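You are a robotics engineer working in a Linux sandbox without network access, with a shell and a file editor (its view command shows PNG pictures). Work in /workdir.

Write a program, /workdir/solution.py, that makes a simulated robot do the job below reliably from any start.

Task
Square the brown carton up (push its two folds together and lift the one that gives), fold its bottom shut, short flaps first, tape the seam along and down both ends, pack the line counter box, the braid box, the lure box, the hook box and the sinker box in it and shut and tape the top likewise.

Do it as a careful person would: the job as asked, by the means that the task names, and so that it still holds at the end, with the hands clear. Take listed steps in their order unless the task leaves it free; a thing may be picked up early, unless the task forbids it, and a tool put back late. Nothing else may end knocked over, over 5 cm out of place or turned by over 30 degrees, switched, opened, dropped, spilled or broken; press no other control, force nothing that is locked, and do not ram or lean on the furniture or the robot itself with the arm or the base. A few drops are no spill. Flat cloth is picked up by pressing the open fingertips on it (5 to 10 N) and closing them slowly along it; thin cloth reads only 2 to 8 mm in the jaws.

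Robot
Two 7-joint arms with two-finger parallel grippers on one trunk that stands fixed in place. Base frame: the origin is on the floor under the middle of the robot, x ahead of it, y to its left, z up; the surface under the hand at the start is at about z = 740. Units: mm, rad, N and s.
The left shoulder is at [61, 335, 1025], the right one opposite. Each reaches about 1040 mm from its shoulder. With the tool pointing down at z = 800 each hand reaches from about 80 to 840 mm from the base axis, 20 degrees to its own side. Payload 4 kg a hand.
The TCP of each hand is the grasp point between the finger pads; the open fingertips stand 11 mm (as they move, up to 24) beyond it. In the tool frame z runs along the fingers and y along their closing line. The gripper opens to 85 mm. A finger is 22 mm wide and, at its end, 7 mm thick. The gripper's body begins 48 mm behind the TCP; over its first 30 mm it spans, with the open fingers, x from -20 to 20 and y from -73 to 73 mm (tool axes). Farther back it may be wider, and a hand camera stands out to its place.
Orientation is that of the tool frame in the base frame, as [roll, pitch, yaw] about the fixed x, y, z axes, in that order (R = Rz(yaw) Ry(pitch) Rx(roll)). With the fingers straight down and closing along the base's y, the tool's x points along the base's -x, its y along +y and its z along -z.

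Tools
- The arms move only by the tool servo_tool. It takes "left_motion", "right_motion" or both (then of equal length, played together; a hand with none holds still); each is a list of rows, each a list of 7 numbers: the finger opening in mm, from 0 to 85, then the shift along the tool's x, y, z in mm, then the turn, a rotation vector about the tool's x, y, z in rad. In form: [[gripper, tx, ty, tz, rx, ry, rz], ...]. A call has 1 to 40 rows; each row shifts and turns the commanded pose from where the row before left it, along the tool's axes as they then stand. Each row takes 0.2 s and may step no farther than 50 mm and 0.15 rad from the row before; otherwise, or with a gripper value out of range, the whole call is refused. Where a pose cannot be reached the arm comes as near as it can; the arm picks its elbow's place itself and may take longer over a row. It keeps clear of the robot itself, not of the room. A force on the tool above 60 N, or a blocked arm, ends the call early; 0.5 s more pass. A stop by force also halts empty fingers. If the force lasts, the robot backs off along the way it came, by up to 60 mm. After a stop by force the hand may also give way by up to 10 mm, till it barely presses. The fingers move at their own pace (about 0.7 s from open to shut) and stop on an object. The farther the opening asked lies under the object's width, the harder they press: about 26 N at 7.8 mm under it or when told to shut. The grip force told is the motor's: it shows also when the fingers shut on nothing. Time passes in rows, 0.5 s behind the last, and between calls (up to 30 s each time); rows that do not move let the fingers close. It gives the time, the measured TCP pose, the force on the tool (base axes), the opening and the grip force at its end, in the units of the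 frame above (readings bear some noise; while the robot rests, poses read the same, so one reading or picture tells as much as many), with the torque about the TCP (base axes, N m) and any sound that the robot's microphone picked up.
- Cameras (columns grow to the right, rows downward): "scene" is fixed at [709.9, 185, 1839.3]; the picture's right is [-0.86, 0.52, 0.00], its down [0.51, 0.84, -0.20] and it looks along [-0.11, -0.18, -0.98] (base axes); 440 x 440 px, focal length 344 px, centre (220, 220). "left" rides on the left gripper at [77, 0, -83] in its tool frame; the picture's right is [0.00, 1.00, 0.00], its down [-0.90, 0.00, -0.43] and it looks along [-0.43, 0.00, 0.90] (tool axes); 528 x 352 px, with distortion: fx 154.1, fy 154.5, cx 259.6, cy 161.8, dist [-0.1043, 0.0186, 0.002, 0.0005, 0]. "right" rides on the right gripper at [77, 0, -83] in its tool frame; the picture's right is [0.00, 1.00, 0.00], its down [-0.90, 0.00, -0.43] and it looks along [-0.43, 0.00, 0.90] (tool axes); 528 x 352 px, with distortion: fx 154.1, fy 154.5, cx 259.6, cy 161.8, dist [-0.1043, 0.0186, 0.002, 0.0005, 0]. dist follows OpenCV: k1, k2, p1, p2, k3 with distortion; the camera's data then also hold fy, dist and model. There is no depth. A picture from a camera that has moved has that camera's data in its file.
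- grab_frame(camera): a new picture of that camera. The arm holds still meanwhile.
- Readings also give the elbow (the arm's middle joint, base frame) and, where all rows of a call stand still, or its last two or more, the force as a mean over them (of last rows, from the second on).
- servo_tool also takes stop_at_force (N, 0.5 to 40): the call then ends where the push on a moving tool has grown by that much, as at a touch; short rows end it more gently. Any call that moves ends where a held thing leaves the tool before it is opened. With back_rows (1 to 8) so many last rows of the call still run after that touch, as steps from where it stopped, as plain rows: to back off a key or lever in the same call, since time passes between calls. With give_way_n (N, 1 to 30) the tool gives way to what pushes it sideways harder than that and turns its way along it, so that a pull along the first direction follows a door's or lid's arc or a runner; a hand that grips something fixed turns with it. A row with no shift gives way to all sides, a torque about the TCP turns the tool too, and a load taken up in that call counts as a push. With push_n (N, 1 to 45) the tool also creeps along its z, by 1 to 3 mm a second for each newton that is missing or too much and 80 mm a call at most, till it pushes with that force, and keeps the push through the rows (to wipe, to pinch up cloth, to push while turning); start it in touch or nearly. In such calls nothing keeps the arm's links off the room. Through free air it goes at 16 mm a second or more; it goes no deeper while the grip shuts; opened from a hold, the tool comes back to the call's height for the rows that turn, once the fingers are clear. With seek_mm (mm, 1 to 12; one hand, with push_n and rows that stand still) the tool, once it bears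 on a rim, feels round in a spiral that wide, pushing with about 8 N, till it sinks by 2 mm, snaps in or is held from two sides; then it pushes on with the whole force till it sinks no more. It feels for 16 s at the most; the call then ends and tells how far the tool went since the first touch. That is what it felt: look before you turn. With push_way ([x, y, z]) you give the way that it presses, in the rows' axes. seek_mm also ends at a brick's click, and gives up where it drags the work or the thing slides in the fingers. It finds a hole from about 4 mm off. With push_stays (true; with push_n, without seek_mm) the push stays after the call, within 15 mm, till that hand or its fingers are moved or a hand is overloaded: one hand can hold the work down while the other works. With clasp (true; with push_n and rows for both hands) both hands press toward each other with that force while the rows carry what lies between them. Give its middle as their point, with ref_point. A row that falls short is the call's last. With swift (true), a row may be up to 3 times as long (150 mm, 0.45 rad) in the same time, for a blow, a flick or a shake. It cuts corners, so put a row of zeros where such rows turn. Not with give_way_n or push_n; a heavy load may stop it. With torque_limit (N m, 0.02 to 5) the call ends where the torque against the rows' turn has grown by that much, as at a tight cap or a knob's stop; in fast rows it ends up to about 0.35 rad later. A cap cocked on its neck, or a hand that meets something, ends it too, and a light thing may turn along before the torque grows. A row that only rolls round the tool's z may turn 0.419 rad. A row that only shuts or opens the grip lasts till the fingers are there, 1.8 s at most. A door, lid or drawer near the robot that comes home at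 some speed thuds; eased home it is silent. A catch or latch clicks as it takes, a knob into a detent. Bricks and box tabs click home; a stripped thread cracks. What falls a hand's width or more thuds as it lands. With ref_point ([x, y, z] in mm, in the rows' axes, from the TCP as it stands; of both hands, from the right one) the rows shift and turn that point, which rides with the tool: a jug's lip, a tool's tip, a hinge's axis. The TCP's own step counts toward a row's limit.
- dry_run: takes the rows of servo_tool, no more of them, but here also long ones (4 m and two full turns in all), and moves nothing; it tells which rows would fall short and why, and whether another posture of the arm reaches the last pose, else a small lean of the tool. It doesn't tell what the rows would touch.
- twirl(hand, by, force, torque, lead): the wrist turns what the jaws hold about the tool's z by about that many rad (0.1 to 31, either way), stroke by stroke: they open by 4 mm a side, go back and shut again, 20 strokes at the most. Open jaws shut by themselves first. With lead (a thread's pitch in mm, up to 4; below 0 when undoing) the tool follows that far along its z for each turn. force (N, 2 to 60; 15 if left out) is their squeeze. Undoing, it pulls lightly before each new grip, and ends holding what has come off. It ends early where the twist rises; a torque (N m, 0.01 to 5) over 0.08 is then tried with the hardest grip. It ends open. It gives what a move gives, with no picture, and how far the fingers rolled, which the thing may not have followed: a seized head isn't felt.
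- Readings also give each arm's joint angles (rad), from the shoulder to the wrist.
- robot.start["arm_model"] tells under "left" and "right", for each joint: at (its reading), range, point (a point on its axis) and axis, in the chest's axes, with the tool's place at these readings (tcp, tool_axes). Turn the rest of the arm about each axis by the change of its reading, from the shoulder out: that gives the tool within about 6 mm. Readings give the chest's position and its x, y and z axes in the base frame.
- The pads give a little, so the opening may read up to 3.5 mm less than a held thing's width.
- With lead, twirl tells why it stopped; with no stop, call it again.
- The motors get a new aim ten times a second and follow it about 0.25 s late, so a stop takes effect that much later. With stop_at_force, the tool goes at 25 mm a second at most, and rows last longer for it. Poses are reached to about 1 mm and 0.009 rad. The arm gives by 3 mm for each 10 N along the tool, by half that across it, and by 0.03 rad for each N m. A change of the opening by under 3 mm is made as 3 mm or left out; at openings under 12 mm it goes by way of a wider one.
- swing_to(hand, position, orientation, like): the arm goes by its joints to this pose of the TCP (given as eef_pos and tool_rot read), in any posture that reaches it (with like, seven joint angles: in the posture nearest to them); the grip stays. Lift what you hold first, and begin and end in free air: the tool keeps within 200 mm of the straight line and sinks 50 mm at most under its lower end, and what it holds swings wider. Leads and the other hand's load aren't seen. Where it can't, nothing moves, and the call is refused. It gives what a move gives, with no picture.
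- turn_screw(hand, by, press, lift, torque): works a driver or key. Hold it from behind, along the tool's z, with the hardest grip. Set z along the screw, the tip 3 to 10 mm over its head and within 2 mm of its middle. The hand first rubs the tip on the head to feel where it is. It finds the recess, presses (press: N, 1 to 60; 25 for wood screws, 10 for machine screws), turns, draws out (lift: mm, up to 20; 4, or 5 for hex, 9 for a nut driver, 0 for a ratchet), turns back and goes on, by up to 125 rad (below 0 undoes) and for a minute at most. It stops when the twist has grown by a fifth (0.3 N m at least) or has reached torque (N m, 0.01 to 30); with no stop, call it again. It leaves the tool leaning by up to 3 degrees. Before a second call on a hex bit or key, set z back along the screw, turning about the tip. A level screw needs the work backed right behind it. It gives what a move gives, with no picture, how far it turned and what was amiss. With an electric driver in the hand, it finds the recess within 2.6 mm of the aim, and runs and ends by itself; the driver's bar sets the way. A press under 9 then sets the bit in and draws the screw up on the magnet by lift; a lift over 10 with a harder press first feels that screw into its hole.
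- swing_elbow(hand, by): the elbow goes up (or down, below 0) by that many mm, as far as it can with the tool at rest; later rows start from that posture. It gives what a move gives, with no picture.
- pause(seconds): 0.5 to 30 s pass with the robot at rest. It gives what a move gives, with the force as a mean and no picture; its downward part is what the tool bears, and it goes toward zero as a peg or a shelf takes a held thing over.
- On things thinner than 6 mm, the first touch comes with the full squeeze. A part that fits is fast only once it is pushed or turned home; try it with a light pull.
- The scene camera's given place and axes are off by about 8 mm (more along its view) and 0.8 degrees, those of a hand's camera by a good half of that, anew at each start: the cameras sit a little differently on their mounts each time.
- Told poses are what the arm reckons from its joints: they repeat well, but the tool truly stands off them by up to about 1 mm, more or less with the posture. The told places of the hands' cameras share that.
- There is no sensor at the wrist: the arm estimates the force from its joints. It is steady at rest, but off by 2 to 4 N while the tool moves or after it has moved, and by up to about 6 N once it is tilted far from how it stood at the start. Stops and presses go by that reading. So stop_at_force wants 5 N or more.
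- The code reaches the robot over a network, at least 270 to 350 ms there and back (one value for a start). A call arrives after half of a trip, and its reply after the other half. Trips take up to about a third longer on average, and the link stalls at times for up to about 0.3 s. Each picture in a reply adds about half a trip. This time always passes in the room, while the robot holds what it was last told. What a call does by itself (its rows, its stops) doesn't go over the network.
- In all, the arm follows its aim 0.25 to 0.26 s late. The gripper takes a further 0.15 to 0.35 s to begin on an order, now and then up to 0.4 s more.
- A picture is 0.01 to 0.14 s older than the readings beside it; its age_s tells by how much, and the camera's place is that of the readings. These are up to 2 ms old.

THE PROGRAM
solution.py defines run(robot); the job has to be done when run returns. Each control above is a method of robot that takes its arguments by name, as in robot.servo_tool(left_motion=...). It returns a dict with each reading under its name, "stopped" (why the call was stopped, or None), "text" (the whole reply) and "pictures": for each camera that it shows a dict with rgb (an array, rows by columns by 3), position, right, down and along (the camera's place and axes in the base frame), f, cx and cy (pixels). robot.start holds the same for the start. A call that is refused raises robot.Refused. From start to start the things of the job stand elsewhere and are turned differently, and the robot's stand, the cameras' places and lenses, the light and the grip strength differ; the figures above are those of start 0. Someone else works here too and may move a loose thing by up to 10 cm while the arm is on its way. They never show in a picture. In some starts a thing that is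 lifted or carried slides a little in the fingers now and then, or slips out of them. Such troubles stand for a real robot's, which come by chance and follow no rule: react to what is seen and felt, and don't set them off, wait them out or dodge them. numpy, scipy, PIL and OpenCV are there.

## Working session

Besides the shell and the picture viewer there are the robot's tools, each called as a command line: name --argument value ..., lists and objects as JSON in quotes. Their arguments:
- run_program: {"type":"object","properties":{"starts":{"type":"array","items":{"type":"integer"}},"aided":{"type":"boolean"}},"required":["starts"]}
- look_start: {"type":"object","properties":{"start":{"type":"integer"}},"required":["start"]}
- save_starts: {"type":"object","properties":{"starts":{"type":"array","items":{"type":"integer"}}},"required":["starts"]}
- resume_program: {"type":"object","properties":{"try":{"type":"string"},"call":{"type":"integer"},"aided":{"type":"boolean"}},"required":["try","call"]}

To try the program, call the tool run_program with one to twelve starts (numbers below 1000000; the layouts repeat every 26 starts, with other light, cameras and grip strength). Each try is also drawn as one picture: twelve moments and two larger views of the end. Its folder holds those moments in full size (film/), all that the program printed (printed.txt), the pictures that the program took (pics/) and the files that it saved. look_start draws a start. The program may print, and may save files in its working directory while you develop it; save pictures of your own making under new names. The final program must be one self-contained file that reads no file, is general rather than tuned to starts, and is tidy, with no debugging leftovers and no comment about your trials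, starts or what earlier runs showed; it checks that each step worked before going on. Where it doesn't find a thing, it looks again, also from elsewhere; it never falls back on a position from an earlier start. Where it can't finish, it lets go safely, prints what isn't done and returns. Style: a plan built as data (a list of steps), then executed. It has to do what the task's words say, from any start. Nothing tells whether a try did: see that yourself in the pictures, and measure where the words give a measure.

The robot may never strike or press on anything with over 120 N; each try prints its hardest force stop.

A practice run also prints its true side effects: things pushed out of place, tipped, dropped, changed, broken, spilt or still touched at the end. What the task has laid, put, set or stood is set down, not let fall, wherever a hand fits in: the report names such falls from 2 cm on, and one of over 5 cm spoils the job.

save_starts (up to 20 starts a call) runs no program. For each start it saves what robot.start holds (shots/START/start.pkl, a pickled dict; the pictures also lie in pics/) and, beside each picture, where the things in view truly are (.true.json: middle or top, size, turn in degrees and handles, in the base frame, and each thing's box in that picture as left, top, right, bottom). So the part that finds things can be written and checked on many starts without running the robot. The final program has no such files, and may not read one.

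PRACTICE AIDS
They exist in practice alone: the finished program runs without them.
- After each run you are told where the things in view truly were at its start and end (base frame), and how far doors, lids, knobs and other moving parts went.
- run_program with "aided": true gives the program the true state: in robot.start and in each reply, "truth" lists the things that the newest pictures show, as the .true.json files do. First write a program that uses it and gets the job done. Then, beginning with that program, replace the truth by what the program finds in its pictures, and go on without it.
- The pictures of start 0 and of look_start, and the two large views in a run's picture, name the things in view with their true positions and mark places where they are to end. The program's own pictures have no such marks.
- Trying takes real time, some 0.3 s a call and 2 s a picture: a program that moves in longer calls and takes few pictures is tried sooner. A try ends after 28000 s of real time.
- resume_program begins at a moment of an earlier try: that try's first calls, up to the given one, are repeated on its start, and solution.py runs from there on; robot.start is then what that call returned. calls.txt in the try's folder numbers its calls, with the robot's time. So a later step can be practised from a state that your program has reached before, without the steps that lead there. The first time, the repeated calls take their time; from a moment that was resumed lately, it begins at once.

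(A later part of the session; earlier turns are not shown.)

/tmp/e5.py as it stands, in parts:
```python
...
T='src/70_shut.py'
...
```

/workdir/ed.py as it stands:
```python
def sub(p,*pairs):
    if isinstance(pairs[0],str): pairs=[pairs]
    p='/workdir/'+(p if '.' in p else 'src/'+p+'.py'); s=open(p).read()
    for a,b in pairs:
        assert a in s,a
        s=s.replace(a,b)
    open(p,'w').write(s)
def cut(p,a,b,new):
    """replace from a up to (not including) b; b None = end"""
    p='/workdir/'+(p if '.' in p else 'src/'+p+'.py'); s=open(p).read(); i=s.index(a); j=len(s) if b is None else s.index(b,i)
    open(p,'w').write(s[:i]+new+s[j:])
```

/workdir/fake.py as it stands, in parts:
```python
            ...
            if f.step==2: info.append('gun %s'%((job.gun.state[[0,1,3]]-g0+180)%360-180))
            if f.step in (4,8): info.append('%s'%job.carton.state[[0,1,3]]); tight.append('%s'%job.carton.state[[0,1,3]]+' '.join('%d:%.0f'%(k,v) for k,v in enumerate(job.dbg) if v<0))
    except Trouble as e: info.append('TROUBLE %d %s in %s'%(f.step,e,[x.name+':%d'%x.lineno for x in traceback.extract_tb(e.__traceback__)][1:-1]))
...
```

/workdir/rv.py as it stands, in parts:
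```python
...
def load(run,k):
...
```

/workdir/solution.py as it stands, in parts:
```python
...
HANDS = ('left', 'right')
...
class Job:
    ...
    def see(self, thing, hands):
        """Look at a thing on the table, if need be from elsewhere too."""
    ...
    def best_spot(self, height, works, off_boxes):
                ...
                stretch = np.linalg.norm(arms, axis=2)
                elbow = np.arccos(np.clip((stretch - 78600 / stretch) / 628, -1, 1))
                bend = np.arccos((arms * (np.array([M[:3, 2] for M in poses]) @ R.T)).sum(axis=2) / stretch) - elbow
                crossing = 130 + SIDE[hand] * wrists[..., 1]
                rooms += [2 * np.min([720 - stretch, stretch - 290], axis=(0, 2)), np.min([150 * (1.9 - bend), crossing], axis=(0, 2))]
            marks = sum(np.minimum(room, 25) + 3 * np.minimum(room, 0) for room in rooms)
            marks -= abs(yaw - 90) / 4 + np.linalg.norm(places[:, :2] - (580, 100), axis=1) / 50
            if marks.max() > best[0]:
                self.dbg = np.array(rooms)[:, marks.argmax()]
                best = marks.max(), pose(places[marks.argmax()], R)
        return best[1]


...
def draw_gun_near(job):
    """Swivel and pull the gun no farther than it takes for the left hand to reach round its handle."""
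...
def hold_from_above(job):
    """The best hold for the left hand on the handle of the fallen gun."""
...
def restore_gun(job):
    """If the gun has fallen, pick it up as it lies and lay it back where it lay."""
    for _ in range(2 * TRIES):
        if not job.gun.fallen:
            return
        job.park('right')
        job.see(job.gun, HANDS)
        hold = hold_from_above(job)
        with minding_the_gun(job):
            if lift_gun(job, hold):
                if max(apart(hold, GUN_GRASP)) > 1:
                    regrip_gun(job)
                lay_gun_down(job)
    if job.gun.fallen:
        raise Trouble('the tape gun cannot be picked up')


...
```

```bash
cd /workdir && cat src/80_pack.py
```

```text
# ---------------------------------------------------------------- packing

FLOOR = TABLE + 8
SPARE_SLOTS = [(x, side) for x in (60, -60, 0, -15, 15, 70, -70, -35, 35) for side in (1, -1)]


def over_the_flaps(M):
    """The hand's pose raised till what it holds clears the carton's open flaps."""
    return raised(M, ON_BOTTOM + 180 - M[2, 3])


def box_grasp(box, lean, facing, off=0):
    """The hand's pose on a box, from above and closing across it."""
    height = box.size[2] / 2
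    return pose((off, 0, max(height + 3, 34 - height)), frame(vec(sin(lean), 0, -cos(lean)), facing * X))


def room_to_take(job, box, M):
    return distances(apply(M, hand_points(box.size[1] + 16)), job.things(box) + job.room()).min()


def slot_pose(job, box, x, y, tilt):
    """A tilted box in the carton with its lowest edge just over the floor, or over the box that lies there."""
    W = job.carton.middle()
    below = first_hit(apply(W, (x, y, 100)), -Z[None], job.contents())[0]
    base = max(100 - below, FLOOR - ON_BOTTOM)
    return W @ pose((x, y, base + 3 + box.size[1] / 2 * abs(sin(tilt))), turn(X, tilt)) @ pose((0, 0, box.size[2] / 2))


def laid_flat(box, goal):
    """Where a box comes to lie that is let go at a goal."""
    lowest = outline([(goal, box.size / 2)], 2)[:, 2].min()
    return upright(*goal[:2, 3], lowest - 3 + box.size[2] / 2, yaw_of(goal))


def under_the_flaps(job, box, goal):
    """Whether a box at this goal leaves the flaps room to be folded."""
    laid = [(laid_flat(box, goal), box.size / 2)]
    return outline(laid, 2)[:, 2].max() < ON_BOTTOM + 30 + 12 * (box.attitude == 2) and \
        min(farthest_fold(job, side, laid) for side in (1, -1)) > 108


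def ways_in(job, box, x, side):
    """Marks, grasps and goals with which a box goes into a slot.

    The hand is nearly as wide as the carton, so it has to tilt to bring the box near the long wall on that side.
    """
    inside, ways = job.carton.shaft() + job.contents(), []
    for tilt in (15, 11, 7, 3):
        goals = [slot_pose(job, box, x, side * (y + 1.3 * tilt), side * tilt) for y in range(0, 15, 2)]
        goals = [goal for goal in goals if under_the_flaps(job, box, goal)]
        holds = itertools.product(range(-20, 21, 5), (1, -1), {0, -12 * np.sign(round(x / 60))})
        for lean, facing, off in holds if goals else ():
            grasp = box_grasp(box, lean, facing, off)
            shape = np.vstack([apply(grasp, hand_points(box.size[1] + 7)), outline([(pose(3 * Z), box.size / 2)], 9)])
            rooms = distances(np.vstack([apply(M, shape) for M in goals]), inside).reshape(len(goals), -1).min(axis=1)
            if rooms.max() > 0:
                ways.append((3 * min(rooms.max(), 5) + tilt - abs(lean) / 10 - abs(off) / 6, grasp, goals[rooms.argmax()]))
    return ways


def packing_way(job, box, ways):
    """The best of these ways in for which a hand can take the box, or None: hand, the box's turn, grasp and goal."""
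    chains, whole = job.arms.chain, []
    for (mark, grasp, goal), turned in itertools.product(ways, (0, 180)):
        taken = box.place() @ upright(0, 0, 0, turned) @ grasp
        free = room_to_take(job, box, taken)
        path = [raised(taken, 90), taken, raised(taken, 90), over_the_flaps(goal @ grasp), goal @ grasp]
        for hand in HANDS:
            reach = chains[hand].spare_reach(*path)
            if free > -6 and reach > 0:
                whole.append((mark + 2 * min(free, 8) + min(reach, 30) / 3, path, (hand, turned, grasp, goal)))
    whole.sort(key=lambda way: -way[0])
    return next((way for _, path, way in whole[:12] if chains[way[0]].postures(path, job.arms.joints(way[0]))), None)


def take_box(job, box, hand, turned, grasp, later):
    """Take a box off the table; False if it was not where it had been seen or the jaws did not get it."""
    arms, before, width = job.arms, box.place(), box.size[1]
    taken = before @ upright(0, 0, 0, turned) @ grasp
    job.park(OTHER[hand])
    arms.opening[hand] = width + 16
    arms.travel(hand, [raised(taken, 90), taken, raised(taken, 90)], later)
    if max(apart(job.see(box, [hand]), before)) > 10 or box.size[1] != width:
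        return False
    taken = box.place() @ upright(0, 0, 0, turned) @ grasp
    arms.move(**{hand: raised(taken, 35)}, speed=100)
    if arms.go(**{hand: taken}, speed=25, rest=1, guard=12):
        arms.grip(**{hand: width - 4})
        if abs(arms.width(hand) - width + 0.5) < 2:
            box.put(arms.pose(hand) @ inverse(grasp))
            job.pick(hand, box)
            arms.move(**{hand: raised(taken, 90)}, speed=100)
            return True
        arms.grip(**{hand: width + 16})
    arms.move(**{hand: raised(taken, 90)})
    return False


def hand_over(job, box):
    """Set a box that neither hand can bring to its slot down in a free place that both reach."""
    arms, here = job.arms, box.place()

    def room(hand, M):
        return min(room_to_take(job, box, M), arms.chain[hand].spare_reach(M, raised(M, 90)) / 2, 25)

    hand, grasp = max(((hand, box_grasp(box, lean, facing)) for hand in HANDS for lean in (0, -20, 20) for facing in (1, -1)),
                      key=lambda way: room(way[0], here @ way[1]))
    spots = [upright(*(a + b) / 2, here[2, 3], yaw_of(here) + turned) for turned in (0, -45, 45, 90)
             for a, b in itertools.combinations_with_replacement(job.box_places, 2)]
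    spot = max(spots, key=lambda M: min(room(hand, M @ grasp), room(OTHER[hand], M @ box_grasp(box, 0, 1))))
    if take_box(job, box, hand, 0, grasp, [raised(spot @ grasp, 90), spot @ grasp]):
        arms.travel(hand, [raised(spot @ grasp, 90), spot @ grasp])
        arms.go(**{hand: raised(spot @ grasp, 1)}, speed=25, rest=1, guard=12)
        job.let_go(hand, box.size[1] + 16, spot)
        arms.move(**{hand: raised(arms.aim[hand], 90)})


def set_box_in(job, box, hand, goal):
    """Carry the held box over the carton, lower it into its slot and let go."""
    arms, slot = job.arms, inverse(job.carton.middle()) @ goal
    planned = goal @ inverse(job.grasp[hand])
    arms.travel(hand, [over_the_flaps(planned), planned])
    for aside in (0, 4, -4, 0):
        job.see_carton()
        goal = job.carton.middle() @ pose(aside * Y) @ slot
        slid = apply(inverse(job.grasp[hand]), job.present_grasp(hand)[:3, 3])
        planned = goal @ pose(-slid * (np.abs(slid) > 6)) @ inverse(job.grasp[hand])
        arms.move(**{hand: [over_the_flaps(planned), raised(planned, 70)]}, speed=80)
        arms.go(**{hand: planned}, speed=25, rest=1, guard=12)
        if arms.pose(hand)[2, 3] < planned[2, 3] + 12:
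            break
        arms.move(**{hand: over_the_flaps(planned)}, speed=80)
    else:
        raise Trouble('the %s does not go down into the carton' % box.name)
    job.let_go(hand, box.size[1] + 7, laid_flat(box, goal))
    arms.move(**{hand: over_the_flaps(arms.aim[hand])}, speed=100)


def see_inside(job, box, hand):
    """Fit a box in the carton to what a hand's camera sees from above; False if it is not seen there."""
    job.see_carton()
    views, W, first, attitude = job.take(hand, gain=2.5), job.carton.middle(), box.state.copy(), box.attitude
    others = job.carton.blocks() + job.contents(box)

    def fit(span, step, turns):
        search(box, views, span, step, turns, others)
        refine([box], views, others)
        inside = (np.abs(apply(inverse(W), box.place()[:3, 3])[:2]) < (100, 65)).all()
        return np.array(agreement(box, views, others)) * inside

    if not box.fallen and (fit(21, 3, range(-12, 13, 4)) > (0.4, 0.1)).all():
        return True
    box.state[:2] = W[:2, 3]
    bases = {FLOOR, *(round(M[2, 3] + half[2]) for M, half in job.contents(box))}
    edges, colour = best_attitude(box, lambda: fit(102, 6, range(0, 180, 10)), bases)
    if edges + colour > 0.55 and colour > 0.12:
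        box.fallen = False
        return True
    box.lie(attitude, FLOOR)
    box.state = first
    return False


def sweep(job, box):
    """Push a box in the carton against the far wall, to make room for the next row.

    The shut fingers go down beside it and open.  The hand's other side then bears on the carton, which stays put.
    """
    arms = job.arms
    for attempt in range(TRIES):
        corners = apply(inverse(job.carton.middle()), outline(box.blocks(), 2))
        x, side = np.clip(corners[:, 0].mean(), -42, 42), corners[:, 1].max()
        if side < -17 or side > 25:
            return
        R, y = frame(-Z, -np.sign(x) * X), max(side + 16 + 4 * attempt, 6)
        beside = hand_at(vec(x, y, -22), turn(X, (y - 6) / 1.8) @ R, (0, 0, 24))
        way = [pose((x, 0, 172), turn(X, -20) @ R), pose((x, 0, 90), turn(X, -4) @ R), raised(beside, 35), beside,
               hand_at(vec(x, 6, -22), R, (0, 0, 24))]
        hand = max(HANDS, key=lambda hand: arms.chain[hand].spare_reach(*job.carton.middle() @ way))
        job.park(OTHER[hand])
        arms.opening[hand] = 0
        arms.travel(hand, list(job.carton.middle() @ way))
        job.see_carton()
        way = list(job.carton.middle() @ way)
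        arms.move(**{hand: way[:3]}, speed=80)
        if arms.go(**{hand: way[3:]}, speed=25, guard=12):
            for opening in (14, 28, 42, 0):
                arms.grip(**{hand: opening})
            box.put(pose((-23 - side) * job.carton.middle()[:3, 1]) @ box.place())
        arms.move(**{hand: way[2::-1]}, speed=100)
        see_inside(job, box, hand)


def look_in(job, box):
    """Look for a box in the carton from straight above."""
    arms, W = job.arms, job.carton.middle()
    eyes = {hand: W @ camera_at(vec(-20 * SIDE[hand], 0, 300), vec(0, 0, -40), -SIDE[hand] * X) for hand in HANDS}
    hand = max(HANDS, key=lambda hand: arms.chain[hand].spare_reach(eyes[hand]))
    job.park(OTHER[hand])
    arms.opening[hand] = 85
    arms.travel(hand, [eyes[hand]])
    return see_inside(job, box, hand)


def fell_in(job, box, hand):
    """After a box has slipped out of a hand: whether it has fallen into the carton."""
    job.let_go(hand, box.size[1] + 7, job.under(hand, TABLE + box.size[2] / 2))
    box.fallen = True
    job.arms.go(**{hand: over_the_flaps(job.arms.aim[hand])}, speed=100)
    job.see_carton(hands=HANDS)
    return not job.sight(box, job.take()) and look_in(job, box)


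def pack(job, name, slot):
    """Pack a box in its slot, or if that is not free in another one."""
    box, handed_over = job.boxes[name], False
    slots = [(slot[0] + shift, slot[1]) for shift in (0, 6, -6, 12, -12)] + SPARE_SLOTS
    for _ in range(3 * TRIES):
        if box in job.packed:
            return sweep(job, box) if slot[1] < 0 else None
        job.see_carton()
        job.see(box, HANDS)
        free = itertools.islice(filter(None, (ways_in(job, box, *slot) for slot in slots)), None if handed_over else 2)
        way = next(filter(None, (packing_way(job, box, ways) for ways in free)), None)
        try:
            if way is None:
                handed_over = True
                hand_over(job, box)
                continue
            hand, turned, grasp, goal = way
            if take_box(job, box, hand, turned, grasp, [over_the_flaps(goal @ grasp), goal @ grasp]):
                set_box_in(job, box, hand, goal)
                job.packed.append(box)
                if not see_inside(job, box, hand) and not look_in(job, box):
                    print('The %s was set down in the carton, but does not show there.' % name)
        except Lost:
            if fell_in(job, box, *job.held):
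                job.packed.append(box)
    raise Trouble('the %s cannot be packed' % name)


def clear_hands(job):
    job.arms.grip(left=85, right=85)
    for hand in HANDS:
        job.park(hand)
```

```bash
cd /workdir && python - <<'E'
from ed import *
sub('50_job',"                self.dbg = np.array(rooms)[:, marks.argmax()]\n","")
sub('fake.py',"enumerate(job.dbg)","enumerate(())")
sub('70_shut',"""        job.see(job.gun, HANDS)
        hold = hold_from_above(job)
""","""        job.see(job.gun, HANDS)
        if job.gun.attitude == 0:
            draw_gun_near(job)
        hold = hold_from_above(job)
""")
E
cat mk.sh; ./mk.sh && python -c "import solution" && grep -n "START0\|dbg\|LOG\|Dev" solution.py
```

```text
#!/bin/bash
# mk.sh: final; mk.sh dev [exp.py]: with the shim
cd /workdir
if [ "$1" = dev ]; then shift
{ cat src/*.py; python3 - <<'P'
import pickle
d=pickle.load(open('/workdir/shots/0/start.pkl','rb'))
print('\nSTART0 =',{k:d[k] for k in ('arm_model','chest position','chest axes')})
P
cat dev/shim.py "$@"; } > solution.py
else cat src/*.py > solution.py; fi
cat src/*.py > lib.py
python3 -m py_compile solution.py
```

run_program --starts '[207,233,259,311]'

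```text
start 207: the program ran to its end; ended at 1282 s after 578 calls; force stops 0; side effects: none; picture: runs/058_start207/film.png
truly, at the start (base frame, mm): line counter box middle [631.0, -112.0, 760.0], turned -153.0 degrees; brown carton inside top [721.0, 295.0, 818.0], turned -129.0 degrees; braid box middle [532.0, 3.0, 758.0], turned -109.0 degrees; lure box middle [461.0, -86.0, 754.0], turned -58.0 degrees; hook box middle [371.0, 14.0, 752.0], turned -32.0 degrees; sinker box middle [424.0, 75.0, 754.0], turned -163.0 degrees; brown carton back bottom flap middle [591.0, 207.0, 751.0], turned to 0.0 degrees (shut 90.0, open 0.0); brown carton front bottom flap middle [687.0, 323.0, 742.0], turned to 0.0 degrees (shut 90.0, open 0.0); brown carton back wall middle [660.0, 151.0, 751.0], turned to 178.0 degrees (shut 90.0, open 0.0); brown carton left bottom flap middle [712.0, 348.0, 748.0], turned to 0.0 degrees (shut 90.0, open 0.0); brown carton left wall middle [777.0, 294.0, 748.0], turned to 2.0 degrees (shut 90.0, open 0.0); brown carton back top flap middle [728.0, 94.0, 751.0], turned to 0.0 degrees (shut 90.0, open 0.0)
truly, at the end (base frame, mm): brown carton middle [731.0, 146.0, 792.0], turned -77.0 degrees; brown carton left wall middle [633.0, 236.0, 793.0], turned to 87.5 degrees (shut 90.0, open 0.0)
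truly, parts that move: brown carton back bottom flap turns from 90 (shut) to 0 (open) degrees: 0 at the start, -2.5 to 90.3 on the way, 89.7 at the end; brown carton front bottom flap turns from 90 (shut) to 0 (open) degrees: 0 at the start, 0 to 90.3 on the way, 89.9 at the end; brown carton back wall turns from 90 (shut) to 0 (open) degrees: 178 at the start, 45 to 178 on the way, 92.5 at the end; brown carton left bottom flap turns from 90 (shut) to 0 (open) degrees: 0 at the start, 0 to 133.9 on the way, 89.7 at the end; brown carton left wall turns from 90 (shut) to 0 (open) degrees: 2 at the start, 2 to 135 on the way, 87.5 at the end; brown carton back top flap turns from 90 (shut) to 0 (open) degrees: 0 at the start, -2 to 90.6 on the way, 90.2 at the end; brown carton left top flap turns from 90 (shut) to 0 (open) degrees: 0 at the start, 0 to 127.6 on the way, 90 at the end; brown carton front top flap turns from 90 (shut) to 0 (open) degrees: 0 at the start, 0 to 90.3 on the way, 90.3 at the end
The carton is packed and taped.

start 233: the program ran to its end; ended at 2192 s after 1083 calls; force stops 0; side effects: none; picture: runs/058_start233/film.png
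truly, at the start (base frame, mm): line counter box middle [631.0, -112.0, 760.0], turned -153.0 degrees; brown carton inside top [721.0, 295.0, 818.0], turned -129.0 degrees; braid box middle [532.0, 3.0, 758.0], turned -109.0 degrees; lure box middle [461.0, -86.0, 754.0], turned -58.0 degrees; hook box middle [371.0, 14.0, 752.0], turned -32.0 degrees; sinker box middle [424.0, 75.0, 754.0], turned -163.0 degrees; brown carton back bottom flap middle [591.0, 207.0, 751.0], turned to 0.0 degrees (shut 90.0, open 0.0); brown carton front bottom flap middle [687.0, 323.0, 742.0], turned to 0.0 degrees (shut 90.0, open 0.0); brown carton back wall middle [660.0, 151.0, 751.0], turned to 178.0 degrees (shut 90.0, open 0.0); brown carton left bottom flap middle [712.0, 348.0, 748.0], turned to 0.0 degrees (shut 90.0, open 0.0); brown carton left wall middle [777.0, 294.0, 748.0], turned to 2.0 degrees (shut 90.0, open 0.0); brown carton back top flap middle [728.0, 94.0, 751.0], turned to 0.0 degrees (shut 90.0, open 0.0)
truly, at the end (base frame, mm): brown carton middle [731.0, 151.0, 792.0], turned -78.0 degrees; line counter box middle [714.0, 98.0, 767.0], turned -78.0 degrees; brown carton inside top [656.0, 134.0, 748.0], turned -78.0 degrees; braid box middle [693.0, 191.0, 765.0], turned -78.0 degrees; lure box middle [644.0, 92.0, 761.0], turned -76.0 degrees; hook box middle [642.0, 64.0, 787.0], turned -76.0 degrees; sinker box middle [543.0, -100.0, 754.0], turned -167.0 degrees; brown carton left top flap middle [632.0, 241.0, 877.0], turned to 0.0 degrees (shut 90.0, open 0.0); brown carton right top flap middle [681.0, 23.0, 877.0], turned to -0.0 degrees (shut 90.0, open 0.0); brown carton back top flap middle [581.0, 112.0, 881.0], turned to -1.3 degrees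 (shut 90.0, open 0.0); brown carton left wall middle [632.0, 241.0, 792.0], turned to 87.9 degrees (shut 90.0, open 0.0); brown carton right wall middle [680.0, 22.0, 792.0], turned to 87.9 degrees (shut 90.0, open 0.0); brown carton back wall middle [582.0, 113.0, 792.0], turned to 92.1 degrees (shut 90.0, open 0.0); brown carton right bottom flap middle [671.0, 59.0, 746.0], turned to 89.9 degrees (shut 90.0, open 0.0); brown carton front top flap middle [730.0, 151.0, 881.0], turned to 0.6 degrees (shut 90.0, open 0.0); brown carton left bottom flap middle [642.0, 204.0, 746.0], turned to 89.9 degrees (shut 90.0, open 0.0)
truly, parts that move: brown carton back bottom flap turns from 90 (shut) to 0 (open) degrees: 0 at the start, -2.6 to 90.3 on the way, 90.2 at the end; brown carton front bottom flap turns from 90 (shut) to 0 (open) degrees: 0 at the start, 0 to 90.3 on the way, 90.2 at the end; brown carton back wall turns from 90 (shut) to 0 (open) degrees: 178 at the start, 45 to 178 on the way, 92.1 at the end; brown carton left bottom flap turns from 90 (shut) to 0 (open) degrees: 0 at the start, 0 to 135.6 on the way, 89.9 at the end; brown carton left wall turns from 90 (shut) to 0 (open) degrees: 2 at the start, 2 to 135 on the way, 87.9 at the end; brown carton back top flap turns from 90 (shut) to 0 (open) degrees: 0 at the start, -4.4 to 3.4 on the way, -1.3 at the end; brown carton left top flap turns from 90 (shut) to 0 (open) degrees: 0 at the start, 0 to 0 on the way, 0 at the end; brown carton front top flap turns from 90 (shut) to 0 (open) degrees: 0 at the start, 0 to 2.4 on the way, 0.6 at the end
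Could not pack the sinker box: the sinker box cannot be packed.
Could not pack the sinker box: the sinker box cannot be packed.
Could not pack the sinker box: the sinker box cannot be packed.
Not done: pack the sinker box; fold the short flaps of the top; fold the long flaps of the top; tape the top; push the tape gun back to its place; take the hands away.

start 259: the program ran to its end; ended at 1753 s after 739 calls; force stops 0; side effects: none; picture: runs/058_start259/film.png
truly, at the start (base frame, mm): line counter box middle [631.0, -112.0, 760.0], turned -153.0 degrees; brown carton inside top [721.0, 295.0, 818.0], turned -129.0 degrees; braid box middle [532.0, 3.0, 758.0], turned -109.0 degrees; lure box middle [461.0, -86.0, 754.0], turned -58.0 degrees; hook box middle [371.0, 14.0, 752.0], turned -32.0 degrees; sinker box middle [424.0, 75.0, 754.0], turned -163.0 degrees; brown carton back top flap middle [728.0, 94.0, 751.0], turned to 0.0 degrees (shut 90.0, open 0.0); brown carton back wall middle [660.0, 151.0, 751.0], turned to 178.0 degrees (shut 90.0, open 0.0); brown carton back bottom flap middle [591.0, 207.0, 751.0], turned to 0.0 degrees (shut 90.0, open 0.0); brown carton front bottom flap middle [687.0, 323.0, 742.0], turned to 0.0 degrees (shut 90.0, open 0.0); brown carton left bottom flap middle [712.0, 348.0, 748.0], turned to 0.0 degrees (shut 90.0, open 0.0); brown carton left wall middle [777.0, 294.0, 748.0], turned to 2.0 degrees (shut 90.0, open 0.0); carton leaflet middle [900.0, -190.0, 825.0], turned -136.0 degrees
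truly, at the end (base frame, mm): brown carton middle [726.0, 143.0, 792.0], turned -77.0 degrees; brown carton left wall middle [627.0, 232.0, 792.0], turned to 87.6 degrees (shut 90.0, open 0.0)
truly, parts that move: brown carton back top flap turns from 90 (shut) to 0 (open) degrees: 0 at the start, -4.5 to 90.3 on the way, 90.1 at the end; brown carton back wall turns from 90 (shut) to 0 (open) degrees: 178 at the start, 45 to 178 on the way, 92.4 at the end; brown carton back bottom flap turns from 90 (shut) to 0 (open) degrees: 0 at the start, -2.5 to 90.3 on the way, 90 at the end; brown carton front bottom flap turns from 90 (shut) to 0 (open) degrees: 0 at the start, 0 to 90.3 on the way, 90 at the end; brown carton left bottom flap turns from 90 (shut) to 0 (open) degrees: 0 at the start, 0 to 133.5 on the way, 89.7 at the end; brown carton left wall turns from 90 (shut) to 0 (open) degrees: 2 at the start, 2 to 135 on the way, 87.6 at the end; brown carton left top flap turns from 90 (shut) to 0 (open) degrees: 0 at the start, 0 to 129 on the way, 90 at the end; brown carton front top flap turns from 90 (shut) to 0 (open) degrees: 0 at the start, 0 to 90.3 on the way, 90.3 at the end
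Could not tape the bottom: the left arm finds no way to [895. 230. 875.].
Could not tape the bottom: the left arm finds no way to [895. 230. 875.].
The carton is packed and taped.

start 311: the program ran to its end; ended at 1294 s after 606 calls; force stops 0; side effects: none; picture: runs/058_start311/film.png
truly, at the start (base frame, mm): line counter box middle [631.0, -112.0, 760.0], turned -153.0 degrees; brown carton inside top [721.0, 295.0, 818.0], turned -129.0 degrees; braid box middle [532.0, 3.0, 758.0], turned -109.0 degrees; lure box middle [461.0, -86.0, 754.0], turned -58.0 degrees; hook box middle [371.0, 14.0, 752.0], turned -32.0 degrees; sinker box middle [424.0, 75.0, 754.0], turned -163.0 degrees; brown carton back bottom flap middle [591.0, 207.0, 751.0], turned to 0.0 degrees (shut 90.0, open 0.0); brown carton back wall middle [660.0, 151.0, 751.0], turned to 178.0 degrees (shut 90.0, open 0.0); brown carton front bottom flap middle [687.0, 323.0, 742.0], turned to 0.0 degrees (shut 90.0, open 0.0); brown carton left bottom flap middle [712.0, 348.0, 748.0], turned to 0.0 degrees (shut 90.0, open 0.0); brown carton left wall middle [777.0, 294.0, 748.0], turned to 2.0 degrees (shut 90.0, open 0.0); brown carton back top flap middle [728.0, 94.0, 751.0], turned to 0.0 degrees (shut 90.0, open 0.0)
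truly, at the end (base frame, mm): brown carton middle [731.0, 149.0, 792.0], turned -76.0 degrees; brown carton left wall middle [630.0, 237.0, 792.0], turned to 87.5 degrees (shut 90.0, open 0.0)
truly, parts that move: brown carton back bottom flap turns from 90 (shut) to 0 (open) degrees: 0 at the start, -2.6 to 90.3 on the way, 90 at the end; brown carton back wall turns from 90 (shut) to 0 (open) degrees: 178 at the start, 45 to 178 on the way, 92.5 at the end; brown carton front bottom flap turns from 90 (shut) to 0 (open) degrees: 0 at the start, 0 to 90.3 on the way, 90 at the end; brown carton left bottom flap turns from 90 (shut) to 0 (open) degrees: 0 at the start, 0 to 138.2 on the way, 89.7 at the end; brown carton left wall turns from 90 (shut) to 0 (open) degrees: 2 at the start, 2 to 135 on the way, 87.5 at the end; brown carton back top flap turns from 90 (shut) to 0 (open) degrees: 0 at the start, -1.5 to 90.3 on the way, 90.2 at the end; brown carton left top flap turns from 90 (shut) to 0 (open) degrees: 0 at the start, 0 to 125.6 on the way, 90 at the end; brown carton front top flap turns from 90 (shut) to 0 (open) degrees: 0 at the start, 0 to 90.3 on the way, 90.3 at the end
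The carton is packed and taped.
```

View /workdir/runs/058_start233/film.png

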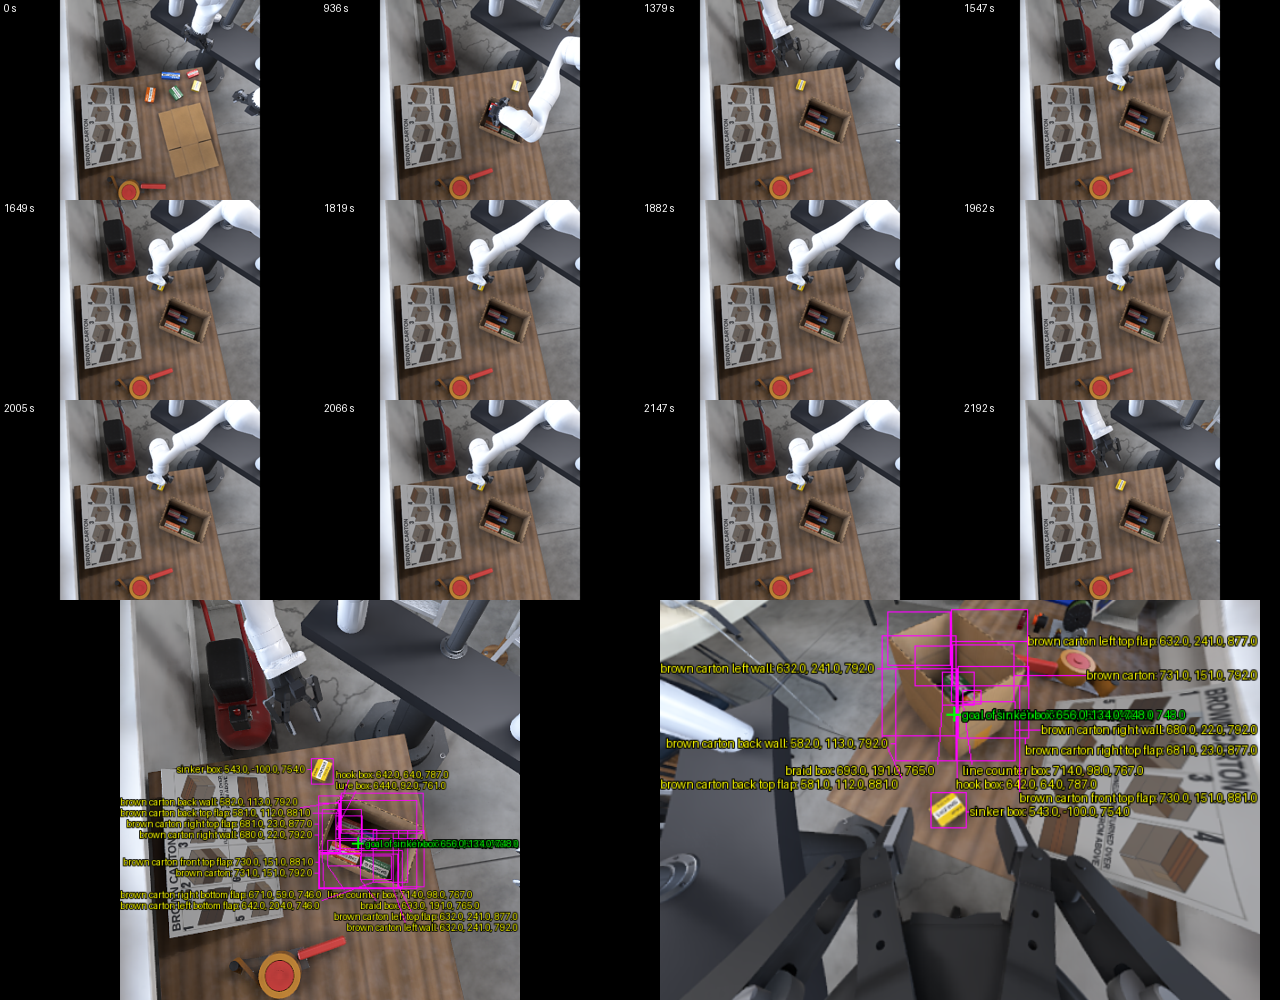

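```bash
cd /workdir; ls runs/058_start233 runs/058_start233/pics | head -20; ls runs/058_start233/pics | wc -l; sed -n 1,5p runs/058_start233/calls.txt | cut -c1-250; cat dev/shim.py
```

```text
runs/058_start233:
calls.txt
film
film.png
pics
printed.txt
solution.py

runs/058_start233/pics:
000_left.json
000_left.png
000_right.json
000_right.png
000_scene.json
000_scene.png
006_scene.json
006_scene.png
007_left.json
007_left.png
008_right.json
872
1 0.3 s dry_run
2 4.2 s servo_tool
3 4.7 s dry_run
4 8.6 s servo_tool
5 9.0 s grab_frame

# ================= dev shim
import pickle, base64, time, traceback
np.set_printoptions(precision=1, suppress=True, linewidth=200, sign=' ')
FIRST, LAST, STATE, OVERRIDE = 0, 99, None, False
class Dev: log=None; truth={}; calls=0; pics=0; looks=[]; step=-1; states={}; t=0; worst={}
def LOG(*a): print(*a, file=Dev.log, flush=True)
def I(v): return ' '.join('%.0f' % x for x in np.ravel(v))
class Proxy:
    def __init__(s, r):
        s._r=r; s.Refused=r.Refused; s.start=dict(r.start)
        if 'left_eef_pos' not in s.start: s.start=dict(r.pause(seconds=0.5)); Dev.calls+=1
        for k in START0: s.start.setdefault(k, START0[k])
        if STATE: s.start['pictures']={c:dict(rgb=np.full((20,20,3),99,np.uint8)) for c in MOUNT_SPREAD}
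    def __getattr__(s, n):
        f=getattr(s._r, n)
        def g(**k):
            Dev.calls+=1
            try: r=f(**k)
            except s.Refused as e:
                Dev.calls-=1; LOG(Dev.calls, n, 'REFUSED', str(e)[:60], I(k.get('position',[])), I(100*np.array(k.get('like',[])))); raise
            if n=='grab_frame':
                r['pictures'][k['camera']]['number']=Dev.pics; Dev.pics+=1
                Dev.truth.update({t['name'].replace('brown carton ',''): t for t in r.get('truth', [])})
            elif n=='dry_run':
                if 'would fall short: row' in r['text']: LOG(Dev.calls,'dry', re.search(r'would fall short: (.{0,70})', r['text']).group(1))
            else:
                Dev.t=r['time_s']; hs=[h for h in HANDS if h+'_motion' in k or k.get('hand')==h] or HANDS
                fr=traceback.extract_stack(); who=[x for x in fr if x.name not in ('g','go','move','grip','travel','glide','swing','wait','stand_by','roll','squeeze')][-1]
                x=[l for l in r['text'].split('\n') if 'heard' in l or 'out of reach' in l]
                LOG(Dev.calls, '%.0fs'%r['time_s'], n[:5], who.name, *['%s %s F %s g%.1f'%(h[0].upper(), I(r[h+'_eef_pos']), I(r[h+'_force']), r[h+'_grip_width'])+(' q[%s]'%I(100*np.array(r[h+'_joint angles']))) for h in hs], ('LIKE '+I(100*(np.array(r[k['hand']+'_joint angles'])-k['like']))+' elbow %.0f'%Dev.job.arms.chain[k['hand']].forward(k['like'])[1][3,2]) if n=='swing_to' and np.abs(np.array(r[k['hand']+'_joint angles'])-k['like']).max()>0.25 else '', ('STOP %d '%len(k.get(hs[0]+'_motion',[]))+r['stopped'][:60]) if r['stopped'] else '', *[l[:110] for l in x])
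            return r
        return g
def model_points(al):
    a = np.radians(al); w = vec(-np.cos(a), 0, np.sin(a)); o = vec(np.sin(a), 0, np.cos(a)); P = {}
    for nm, c, h in (('front', vec(110, 0, -2), 51), ('back', vec(110, 0, 2) + 150 * w, 51), ('right', 75 * w - 2 * o, 47), ('left', vec(220, 0, 0) + 75 * w + 2 * o, 47)):
        P[nm + ' bottom flap'] = c + h * Y; P[nm + ' top flap'] = c - h * Y
    P['right wall'] = vec(0, 0, 0); P['back wall'] = 150 * w; P['left wall'] = 150 * w + 220 * X
    return P, w
def true_carton(c):
    t=Dev.truth; al=[t[k]['now'] if k!='back wall' else 180-t[k]['now'] for k in t if k.endswith('wall')]
    al=al[0] if al else getattr(Dev,'al',90); Dev.al=al
    P,w=model_points(al); ks=[k for k in P if k in t]
    if len(ks)<3: return None
    A,B=np.array([P[k] for k in ks]),np.array([t[k]['pivot'] for k in ks])
    u,sv,vt=np.linalg.svd((B-B.mean(0)).T@(A-A.mean(0))); R=u@np.diag([1,1,np.linalg.det(u@vt)])@vt
    if sv[1]<500: return None
    F=pose(B.mean(0)-R@A.mean(0),R); s=c.state.copy()
    if c.lying:
        M=F@pose((35,0,0)); s[[0,1,3,6]]=M[0,3],M[1,3],yaw_of(M),al
        return s, np.degrees(np.arccos(min(1,R[2,2])))
    K=F@pose(P['left wall']/2); x=K[:3,0]*np.sign(K[:3,0]@c.place()[:3,0]); W=upright(*K[:3,3],np.degrees(np.arctan2(x[1],x[0])))
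    d=W[:3,:3].T@R@w; d*=np.sign(d[1]); s[:7]=*W[:3,3],yaw_of(W),0,0,np.degrees(np.arctan2(d[1],d[0]))
    for k in ks:
        if k.endswith('flap'):
            p=apply(inverse(W),t[k]['pivot']); side=(0 if p[0]>0 else 2) if abs(p[0])>90 else (1 if p[1]>0 else 3)
            s[(7 if p[2]>0 else 11)+side]=t[k]['now']
    return s, np.degrees(np.arccos(min(1,abs(R[2,1]))))
def snapshot(job): return pickle.dumps({k:(v.__dict__ if isinstance(v,Thing) else {n:b.__dict__ for n,b in v.items()} if k=='boxes' else [b.name for b in v] if k=='packed' else {h:b.name for h,b in v.items()} if k=='held' else v) for k,v in job.__dict__.items() if k not in ('robot','arms')})
def restore(job, data):
    d=pickle.loads(data); job.carton.__dict__.update(d.pop('carton')); job.gun.__dict__.update(d.pop('gun'))
    for n,b in d.pop('boxes').items(): job.boxes[n].__dict__.update({k:v for k,v in b.items() if k!='paint'})
    all_={t.name:t for t in (job.carton,job.gun,*job.boxes.values())}
    job.packed=[all_[n] for n in d.pop('packed')]; job.held={h:all_[n] for h,n in d.pop('held').items()}; job.__dict__.update(d)
_take,_sc,_sight,_glimpse,_inside=Job.take,Job.sight_carton,Job.sight,Job.glimpse,see_inside
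def take(job,*cameras,**kw):
    Dev.truth={}; n=Dev.pics; V=_take(job,*cameras,**kw); arms=job.arms.body('left')+job.arms.body('right')
    for i,v in enumerate(V): v.meta=(v.camera,n+i,arms)
    Dev.looks.append(dict(kind='take',step=Dev.step,views=[v.meta for v in V],job=snapshot(job),truth=dict(Dev.truth),gain=kw.get('gain',1))); Dev.last=V
    return V
def sight_carton(job,views,unknown):
    c=job.carton; rec=Dev.looks[-1]; rec.update(kind='carton',unknown=unknown); t0=time.process_time(); ok=_sc(job,views,unknown); t=true_carton(c)
    msg='  SEE carton #%d %s %.0fs a%.2f  %s | %s'%(len(Dev.looks)-1,'' if ok else 'FAIL',time.process_time()-t0,agreement(c,views)[0],I(c.state[[0,1,3]]),I(c.state[6:11]))
    if t:
        rec['true']=t[0]; e=c.state-t[0]; e[:2]=e[:2]@turn(Z,c.state[3])[:2,:2]; big=max(np.abs(e[:2]).max()/5,abs(e[3])/2.5,abs(e[6])/5,np.abs(e[7:11]).max()/9)
        msg+=' err %s | %s tilt %.0f %s'%(e[[0,1,3]],I(e[6:11]),t[1],'BAD' if big>1 else '')
        if OVERRIDE and (big>1 or not ok): c.state[:]=t[0]; ok=True; print('bad carton look',len(Dev.looks)-1,'step',Dev.step)
    LOG(msg); return ok
def thing_error(b):
    t=Dev.truth.get(b.name,Dev.truth.get('red '+b.name))
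    if t and isinstance(b,Gun): return np.r_[(apply(b.place(),[(-125,-30,0)])[0]-t['handles'][0])@b.place()[:3,:3],(b.state[3]-t['yaw']+180)%360-180,t['tilt']]
    if not t or not isinstance(b,Box): return None
    M=b.place(); return np.r_[(M[:3,3]-t['centre'])@M[:3,:3],(yaw_of(M)-t['yaw']+90)%180-90,t.get('tilt',0)]
def sight(job,thing,views):
    Dev.looks[-1].update(kind='thing',name=thing.name); t0=time.process_time(); ok=_sight(job,thing,views); e=thing_error(thing)
    LOG('  SEE %s #%d %s %.0fs a%s %s'%(thing.name+(' att%d'%thing.attitude if thing.fallen or thing.attitude else ''),len(Dev.looks)-1,'' if ok else 'FAIL',time.process_time()-t0,I(100*np.array(agreement(thing,views,job.things(thing,*job.packed)))),thing.state[[0,1,3]]),'' if e is None else 'err %s'%e)
    if OVERRIDE and e is not None and (not ok or np.abs(e[[0,1,3]]).max()>5):
        t=Dev.truth[thing.name]; thing.put(upright(*t['centre'],t['yaw'])); ok=True; print('bad box look',len(Dev.looks)-1)
    return ok
def glimpse(job,hand):
    r=_glimpse(job,hand); th=job.held[hand]; Dev.looks[-1].update(kind='held',hand=hand); t=Dev.truth.get(th.name)
    LOG('  SEE held #%d'%(len(Dev.looks)-1),th.name,r,I(100*np.array(agreement(th,Dev.last))),t and apply(inverse(job.arms.pose(hand)@job.grasp[hand]),t['centre']))
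    return r
def see_inside(job,box,hand):
    r=_inside(job,box,hand); Dev.looks[-1].update(kind='inside',name=box.name); e=thing_error(box)
    LOG('  SEE inside #%d'%(len(Dev.looks)-1),box.name,r,I(100*np.array(agreement(box,Dev.last,job.carton.blocks()))),'at',I(apply(inverse(job.carton.middle()),box.place()[:3,3])),'%.0f'%((box.state[3]-job.carton.state[3]+90)%180-90),'err',e)
    return r
Job.take,Job.sight_carton,Job.sight,Job.glimpse=take,sight_carton,sight,glimpse
def after_step(job):
    if Dev.step==0:
        Dev.truth={k:v for l in Dev.looks for k,v in l['truth'].items()}; t=true_carton(job.carton)
        LOG('  mounts',*[np.round(m,1) for m in job.mounts.values()]); LOG('  gun',job.gun.state[[0,1,3]])
        if t: LOG('  flat err',(job.carton.state-t[0])[[0,1,3]],*[(b.name[:2],None if thing_error(b) is None else thing_error(b)[[0,1,3]]) for b in job.boxes.values()])
def extra(job): pass
def logged(step):
    def f(*a):
        try: return step(*a)
        except Exception as e: LOG('  TROUBLE',repr(e),[x.name for x in traceback.extract_tb(e.__traceback__)]); raise
    return f
def run(robot):
    Dev.log=open('log.txt','w'); job=Job(Proxy(robot)); Dev.job=job
    if STATE:
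        st=pickle.loads(base64.b64decode(STATE)); restore(job,st['job']); job.arms.opening=st['opening']; job.arms.aim=st['aim']; job.arms.load=st['load']; job.first_glimpse=getattr(job,'first_glimpse',{}); Dev.calls+=st['calls']
        job.arms.chain={h:Chain(st['model'],h) for h in HANDS}; model=st['model']
    else: model={k:job.robot.start[k] for k in START0}
    try:
        for Dev.step,(name,step,*details) in list(enumerate(PLAN))[FIRST:LAST+1]:
            LOG('==== %d %s'%(Dev.step,name))
            if not carry_out(job,name,logged(step),*details): raise Trouble('not done')
            after_step(job)
            Dev.states[Dev.step+1]=dict(job=snapshot(job),opening=dict(job.arms.opening),aim=dict(job.arms.aim),load=dict(job.arms.load),calls=Dev.calls,model=model)
        extra(job); print('done',Dev.step)
    except Exception as e:
        print('FAILED step',Dev.step,repr(e)[:200]); LOG(traceback.format_exc())
    pickle.dump(dict(looks=Dev.looks,states=Dev.states),open('dev.pkl','wb'))
```

```bash
cd /workdir && cat > ls_pics.py <<'E'
import sys,glob,json,numpy as np
run=sys.argv[1]; a,b=int(sys.argv[2]),int(sys.argv[3]); T={}
for l in open(f'runs/{run}/calls.txt'):
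    w=l.split(); T[int(w[0])]=w[1]
P=sorted(glob.glob(f'runs/{run}/pics/*.json'),key=lambda p:int(p.split('/')[-1].split('_')[0]))
for p in P:
    n=int(p.split('/')[-1].split('_')[0])
    if a<=n<=b and 'scene' not in p:
        j=json.load(open(p))
        if eval(sys.argv[4] if len(sys.argv)>4 else 'True',dict(x=j['position'][0],y=j['position'][1],z=j['position'][2],d=j['along'])): print(p.split('/')[-1][:-5],np.round(j['position']).astype(int),end='; ')
E
python ls_pics.py 058_start233 250 620 "abs(x-656)<130 and abs(y-134)<150"
```

```text
319_right [ 642  159 1053]; 320_right [ 642  159 1053]; 327_right [ 639  159 1053]; 328_right [ 639  159 1053]; 334_left [ 616  158 1042]; 344_left [ 615  159 1041]; 346_left [ 615  159 1041]; 348_left [ 615  159 1041]; 351_left [ 615  159 1041]; 371_left [ 660   97 1046]; 373_left [ 660   97 1046]; 379_left [ 662   96 1045]; 381_left [ 662   96 1045]; 387_left [ 635   91 1041]; 397_left [ 635   88 1040]; 399_left [ 635   88 1040]; 401_left [ 635   88 1040]; 404_left [ 635   88 1040]; 422_left [ 639  186 1032]; 424_left [ 639  186 1032]; 430_left [ 639  188 1031]; 432_left [ 639  188 1031]; 434_left [ 639  188 1031]; 437_left [ 639  188 1031]; 453_left [ 641  168 1021]; 455_left [ 641  168 1021]; 461_left [ 641  170 1022]; 463_left [ 641  170 1022]; 465_left [ 641  170 1022]; 468_left [ 641  170 1022]; 
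```

```bash
cd /workdir && cat > crops.py <<'E'
import sys,glob,cv2,numpy as np
run=sys.argv[1]; box=eval(sys.argv[2]); gain=float(sys.argv[3]); cols=int(sys.argv[4]); ims=[]
for n in sys.argv[5:]:
    p=glob.glob(f'runs/{run}/pics/{int(n):03d}_*.png')[0]; im=cv2.imread(p)[box[1]:box[3],box[0]:box[2]]; k=1280/cols/im.shape[1]
    im=cv2.resize(np.clip(im*gain,0,255).astype(np.uint8),None,fx=k,fy=k,interpolation=cv2.INTER_CUBIC); cv2.putText(im,n,(5,20),0,0.7,(0,255,255),2); ims.append(im)
ims+=[ims[0]*0]*(-len(ims)%cols)
cv2.imwrite('v.png',np.vstack([np.hstack(ims[i:i+cols]) for i in range(0,len(ims),cols)]))
E
python crops.py 058_start233 "(180,60,340,240)" 1.8 4 328 348 381 401 424 434 455 465
```

```text
(no output)
```

View /workdir/v.png

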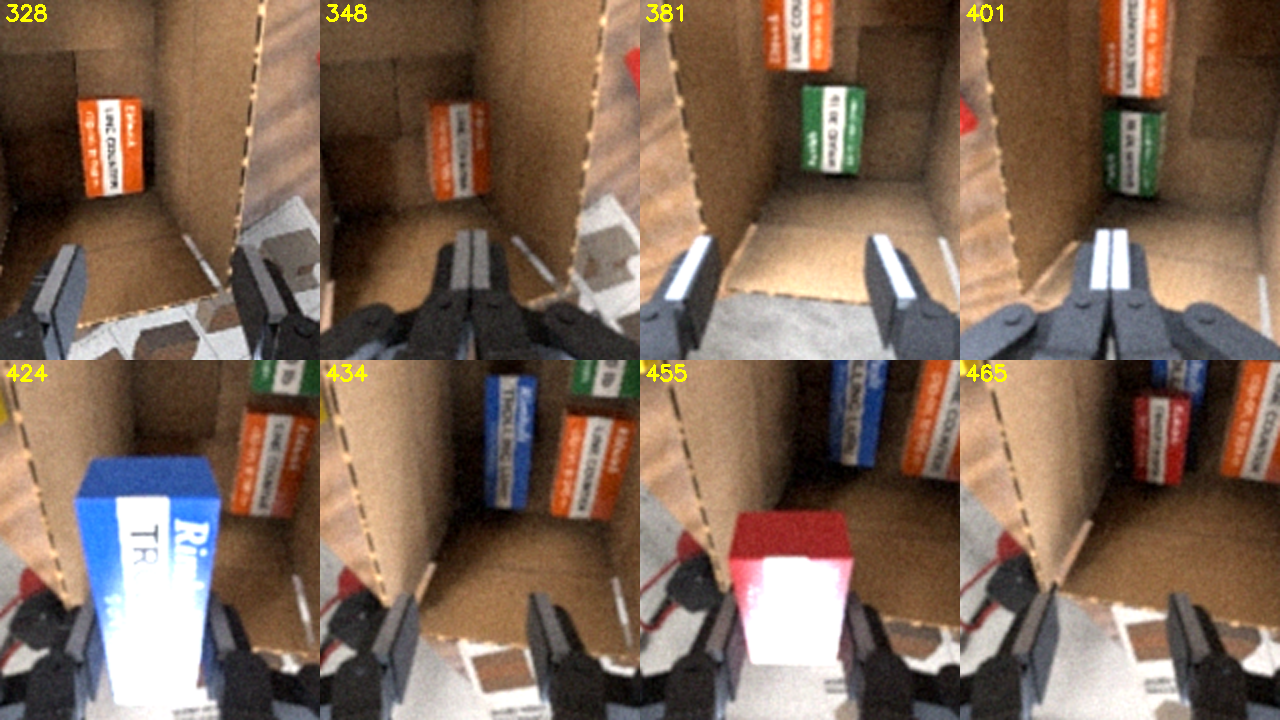

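```bash
cd /workdir && ./mk.sh dev && cat an.py; cat lg.sh; grep -c . runs/058_start259/calls.txt; cat runs/058_start259/printed.txt
```

```text
# an.py run...: the oddities of runs
import sys,re,glob
for r in sys.argv[1:]:
  for d in sorted(glob.glob(f'runs/{r}*')):
    print('##',d[5:],open(d+'/printed.txt').read().strip().split('\n')[-1][:100]); step=0; T={}; t=0; out=[]; ref={}
    for l in open(d+'/log.txt'):
        l=re.sub(r' q\[[^]]*\]','',l.rstrip()).replace(' servo','').replace('stopped in ','').replace('the force on the tool changed','force').replace(' g0.0','')
        if l.startswith('===='): step=int(l.split()[1]); T[step]=t; continue
        m=re.match(r'\d+ (\d+)s',l)
        if m: t=int(m.group(1))
        F=[sum(int(x)**2 for x in f)**.5 for f in re.findall(r' F (-?\d+) (-?\d+) (-?\d+)',l)]
        if 'REFUSED' in l or ' dry ' in l: ref[step]=ref.get(step,0)+1; continue
        e=re.search(r'SEE (?!carton|held).*err \[([^]]*)\]',l); big=e and max(abs(float(x)) for x in e.group(1).split()[:4])>5
        c=re.search(r'SEE carton.*err \[([^]]*)\]',l); badc=c and (max(abs(float(x)) for x in c.group(1).split())>4 or 'BAD' in l and step not in (7,16))
        if 'STOP' in l or 'LIKE' in l or badc or big or 'FAIL' in l or 'False' in l or 'thud' in l or 'out of reach' in l or (F and max(F)>(26 if step==3 else 17)) or re.search(r'SEE held #\d+ [a-z ]+ None',l): out.append('%d| %s'%(step,l.strip()[:135]))
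    k=sorted(T); print('  secs',' '.join('%d:%d'%(a,(T[b] if b else t)-T[a]) for a,b in zip(k,k[1:]+[None])),'refused',ref)
    print('\n'.join(out[:14]+(['...']+out[-3:] if len(out)>17 else out[14:])))
# lg.sh run from_step [to_step]: the log without the noise
awk -v a=$2 -v b=${3:-99} '/^====/{s=$2} s>=a&&s<=b' runs/$1/log.txt | grep -v ' swing \| servo see_carton\| servo park\| servo look_round\|^  File\|^    ' | sed 's/ servo / /; s/ g0.0 / /g; s/; the commanded.*//; s/fold_short_flaps\|fold_long_flaps/fold/' | ( [ -n "$Q" ] && cat || sed 's/ q\[[^]]*\]//g' ) | cut -c1-${W:-170}
739
Could not tape the bottom: the left arm finds no way to [895. 230. 875.].
Could not tape the bottom: the left arm finds no way to [895. 230. 875.].
The carton is packed and taped.
```

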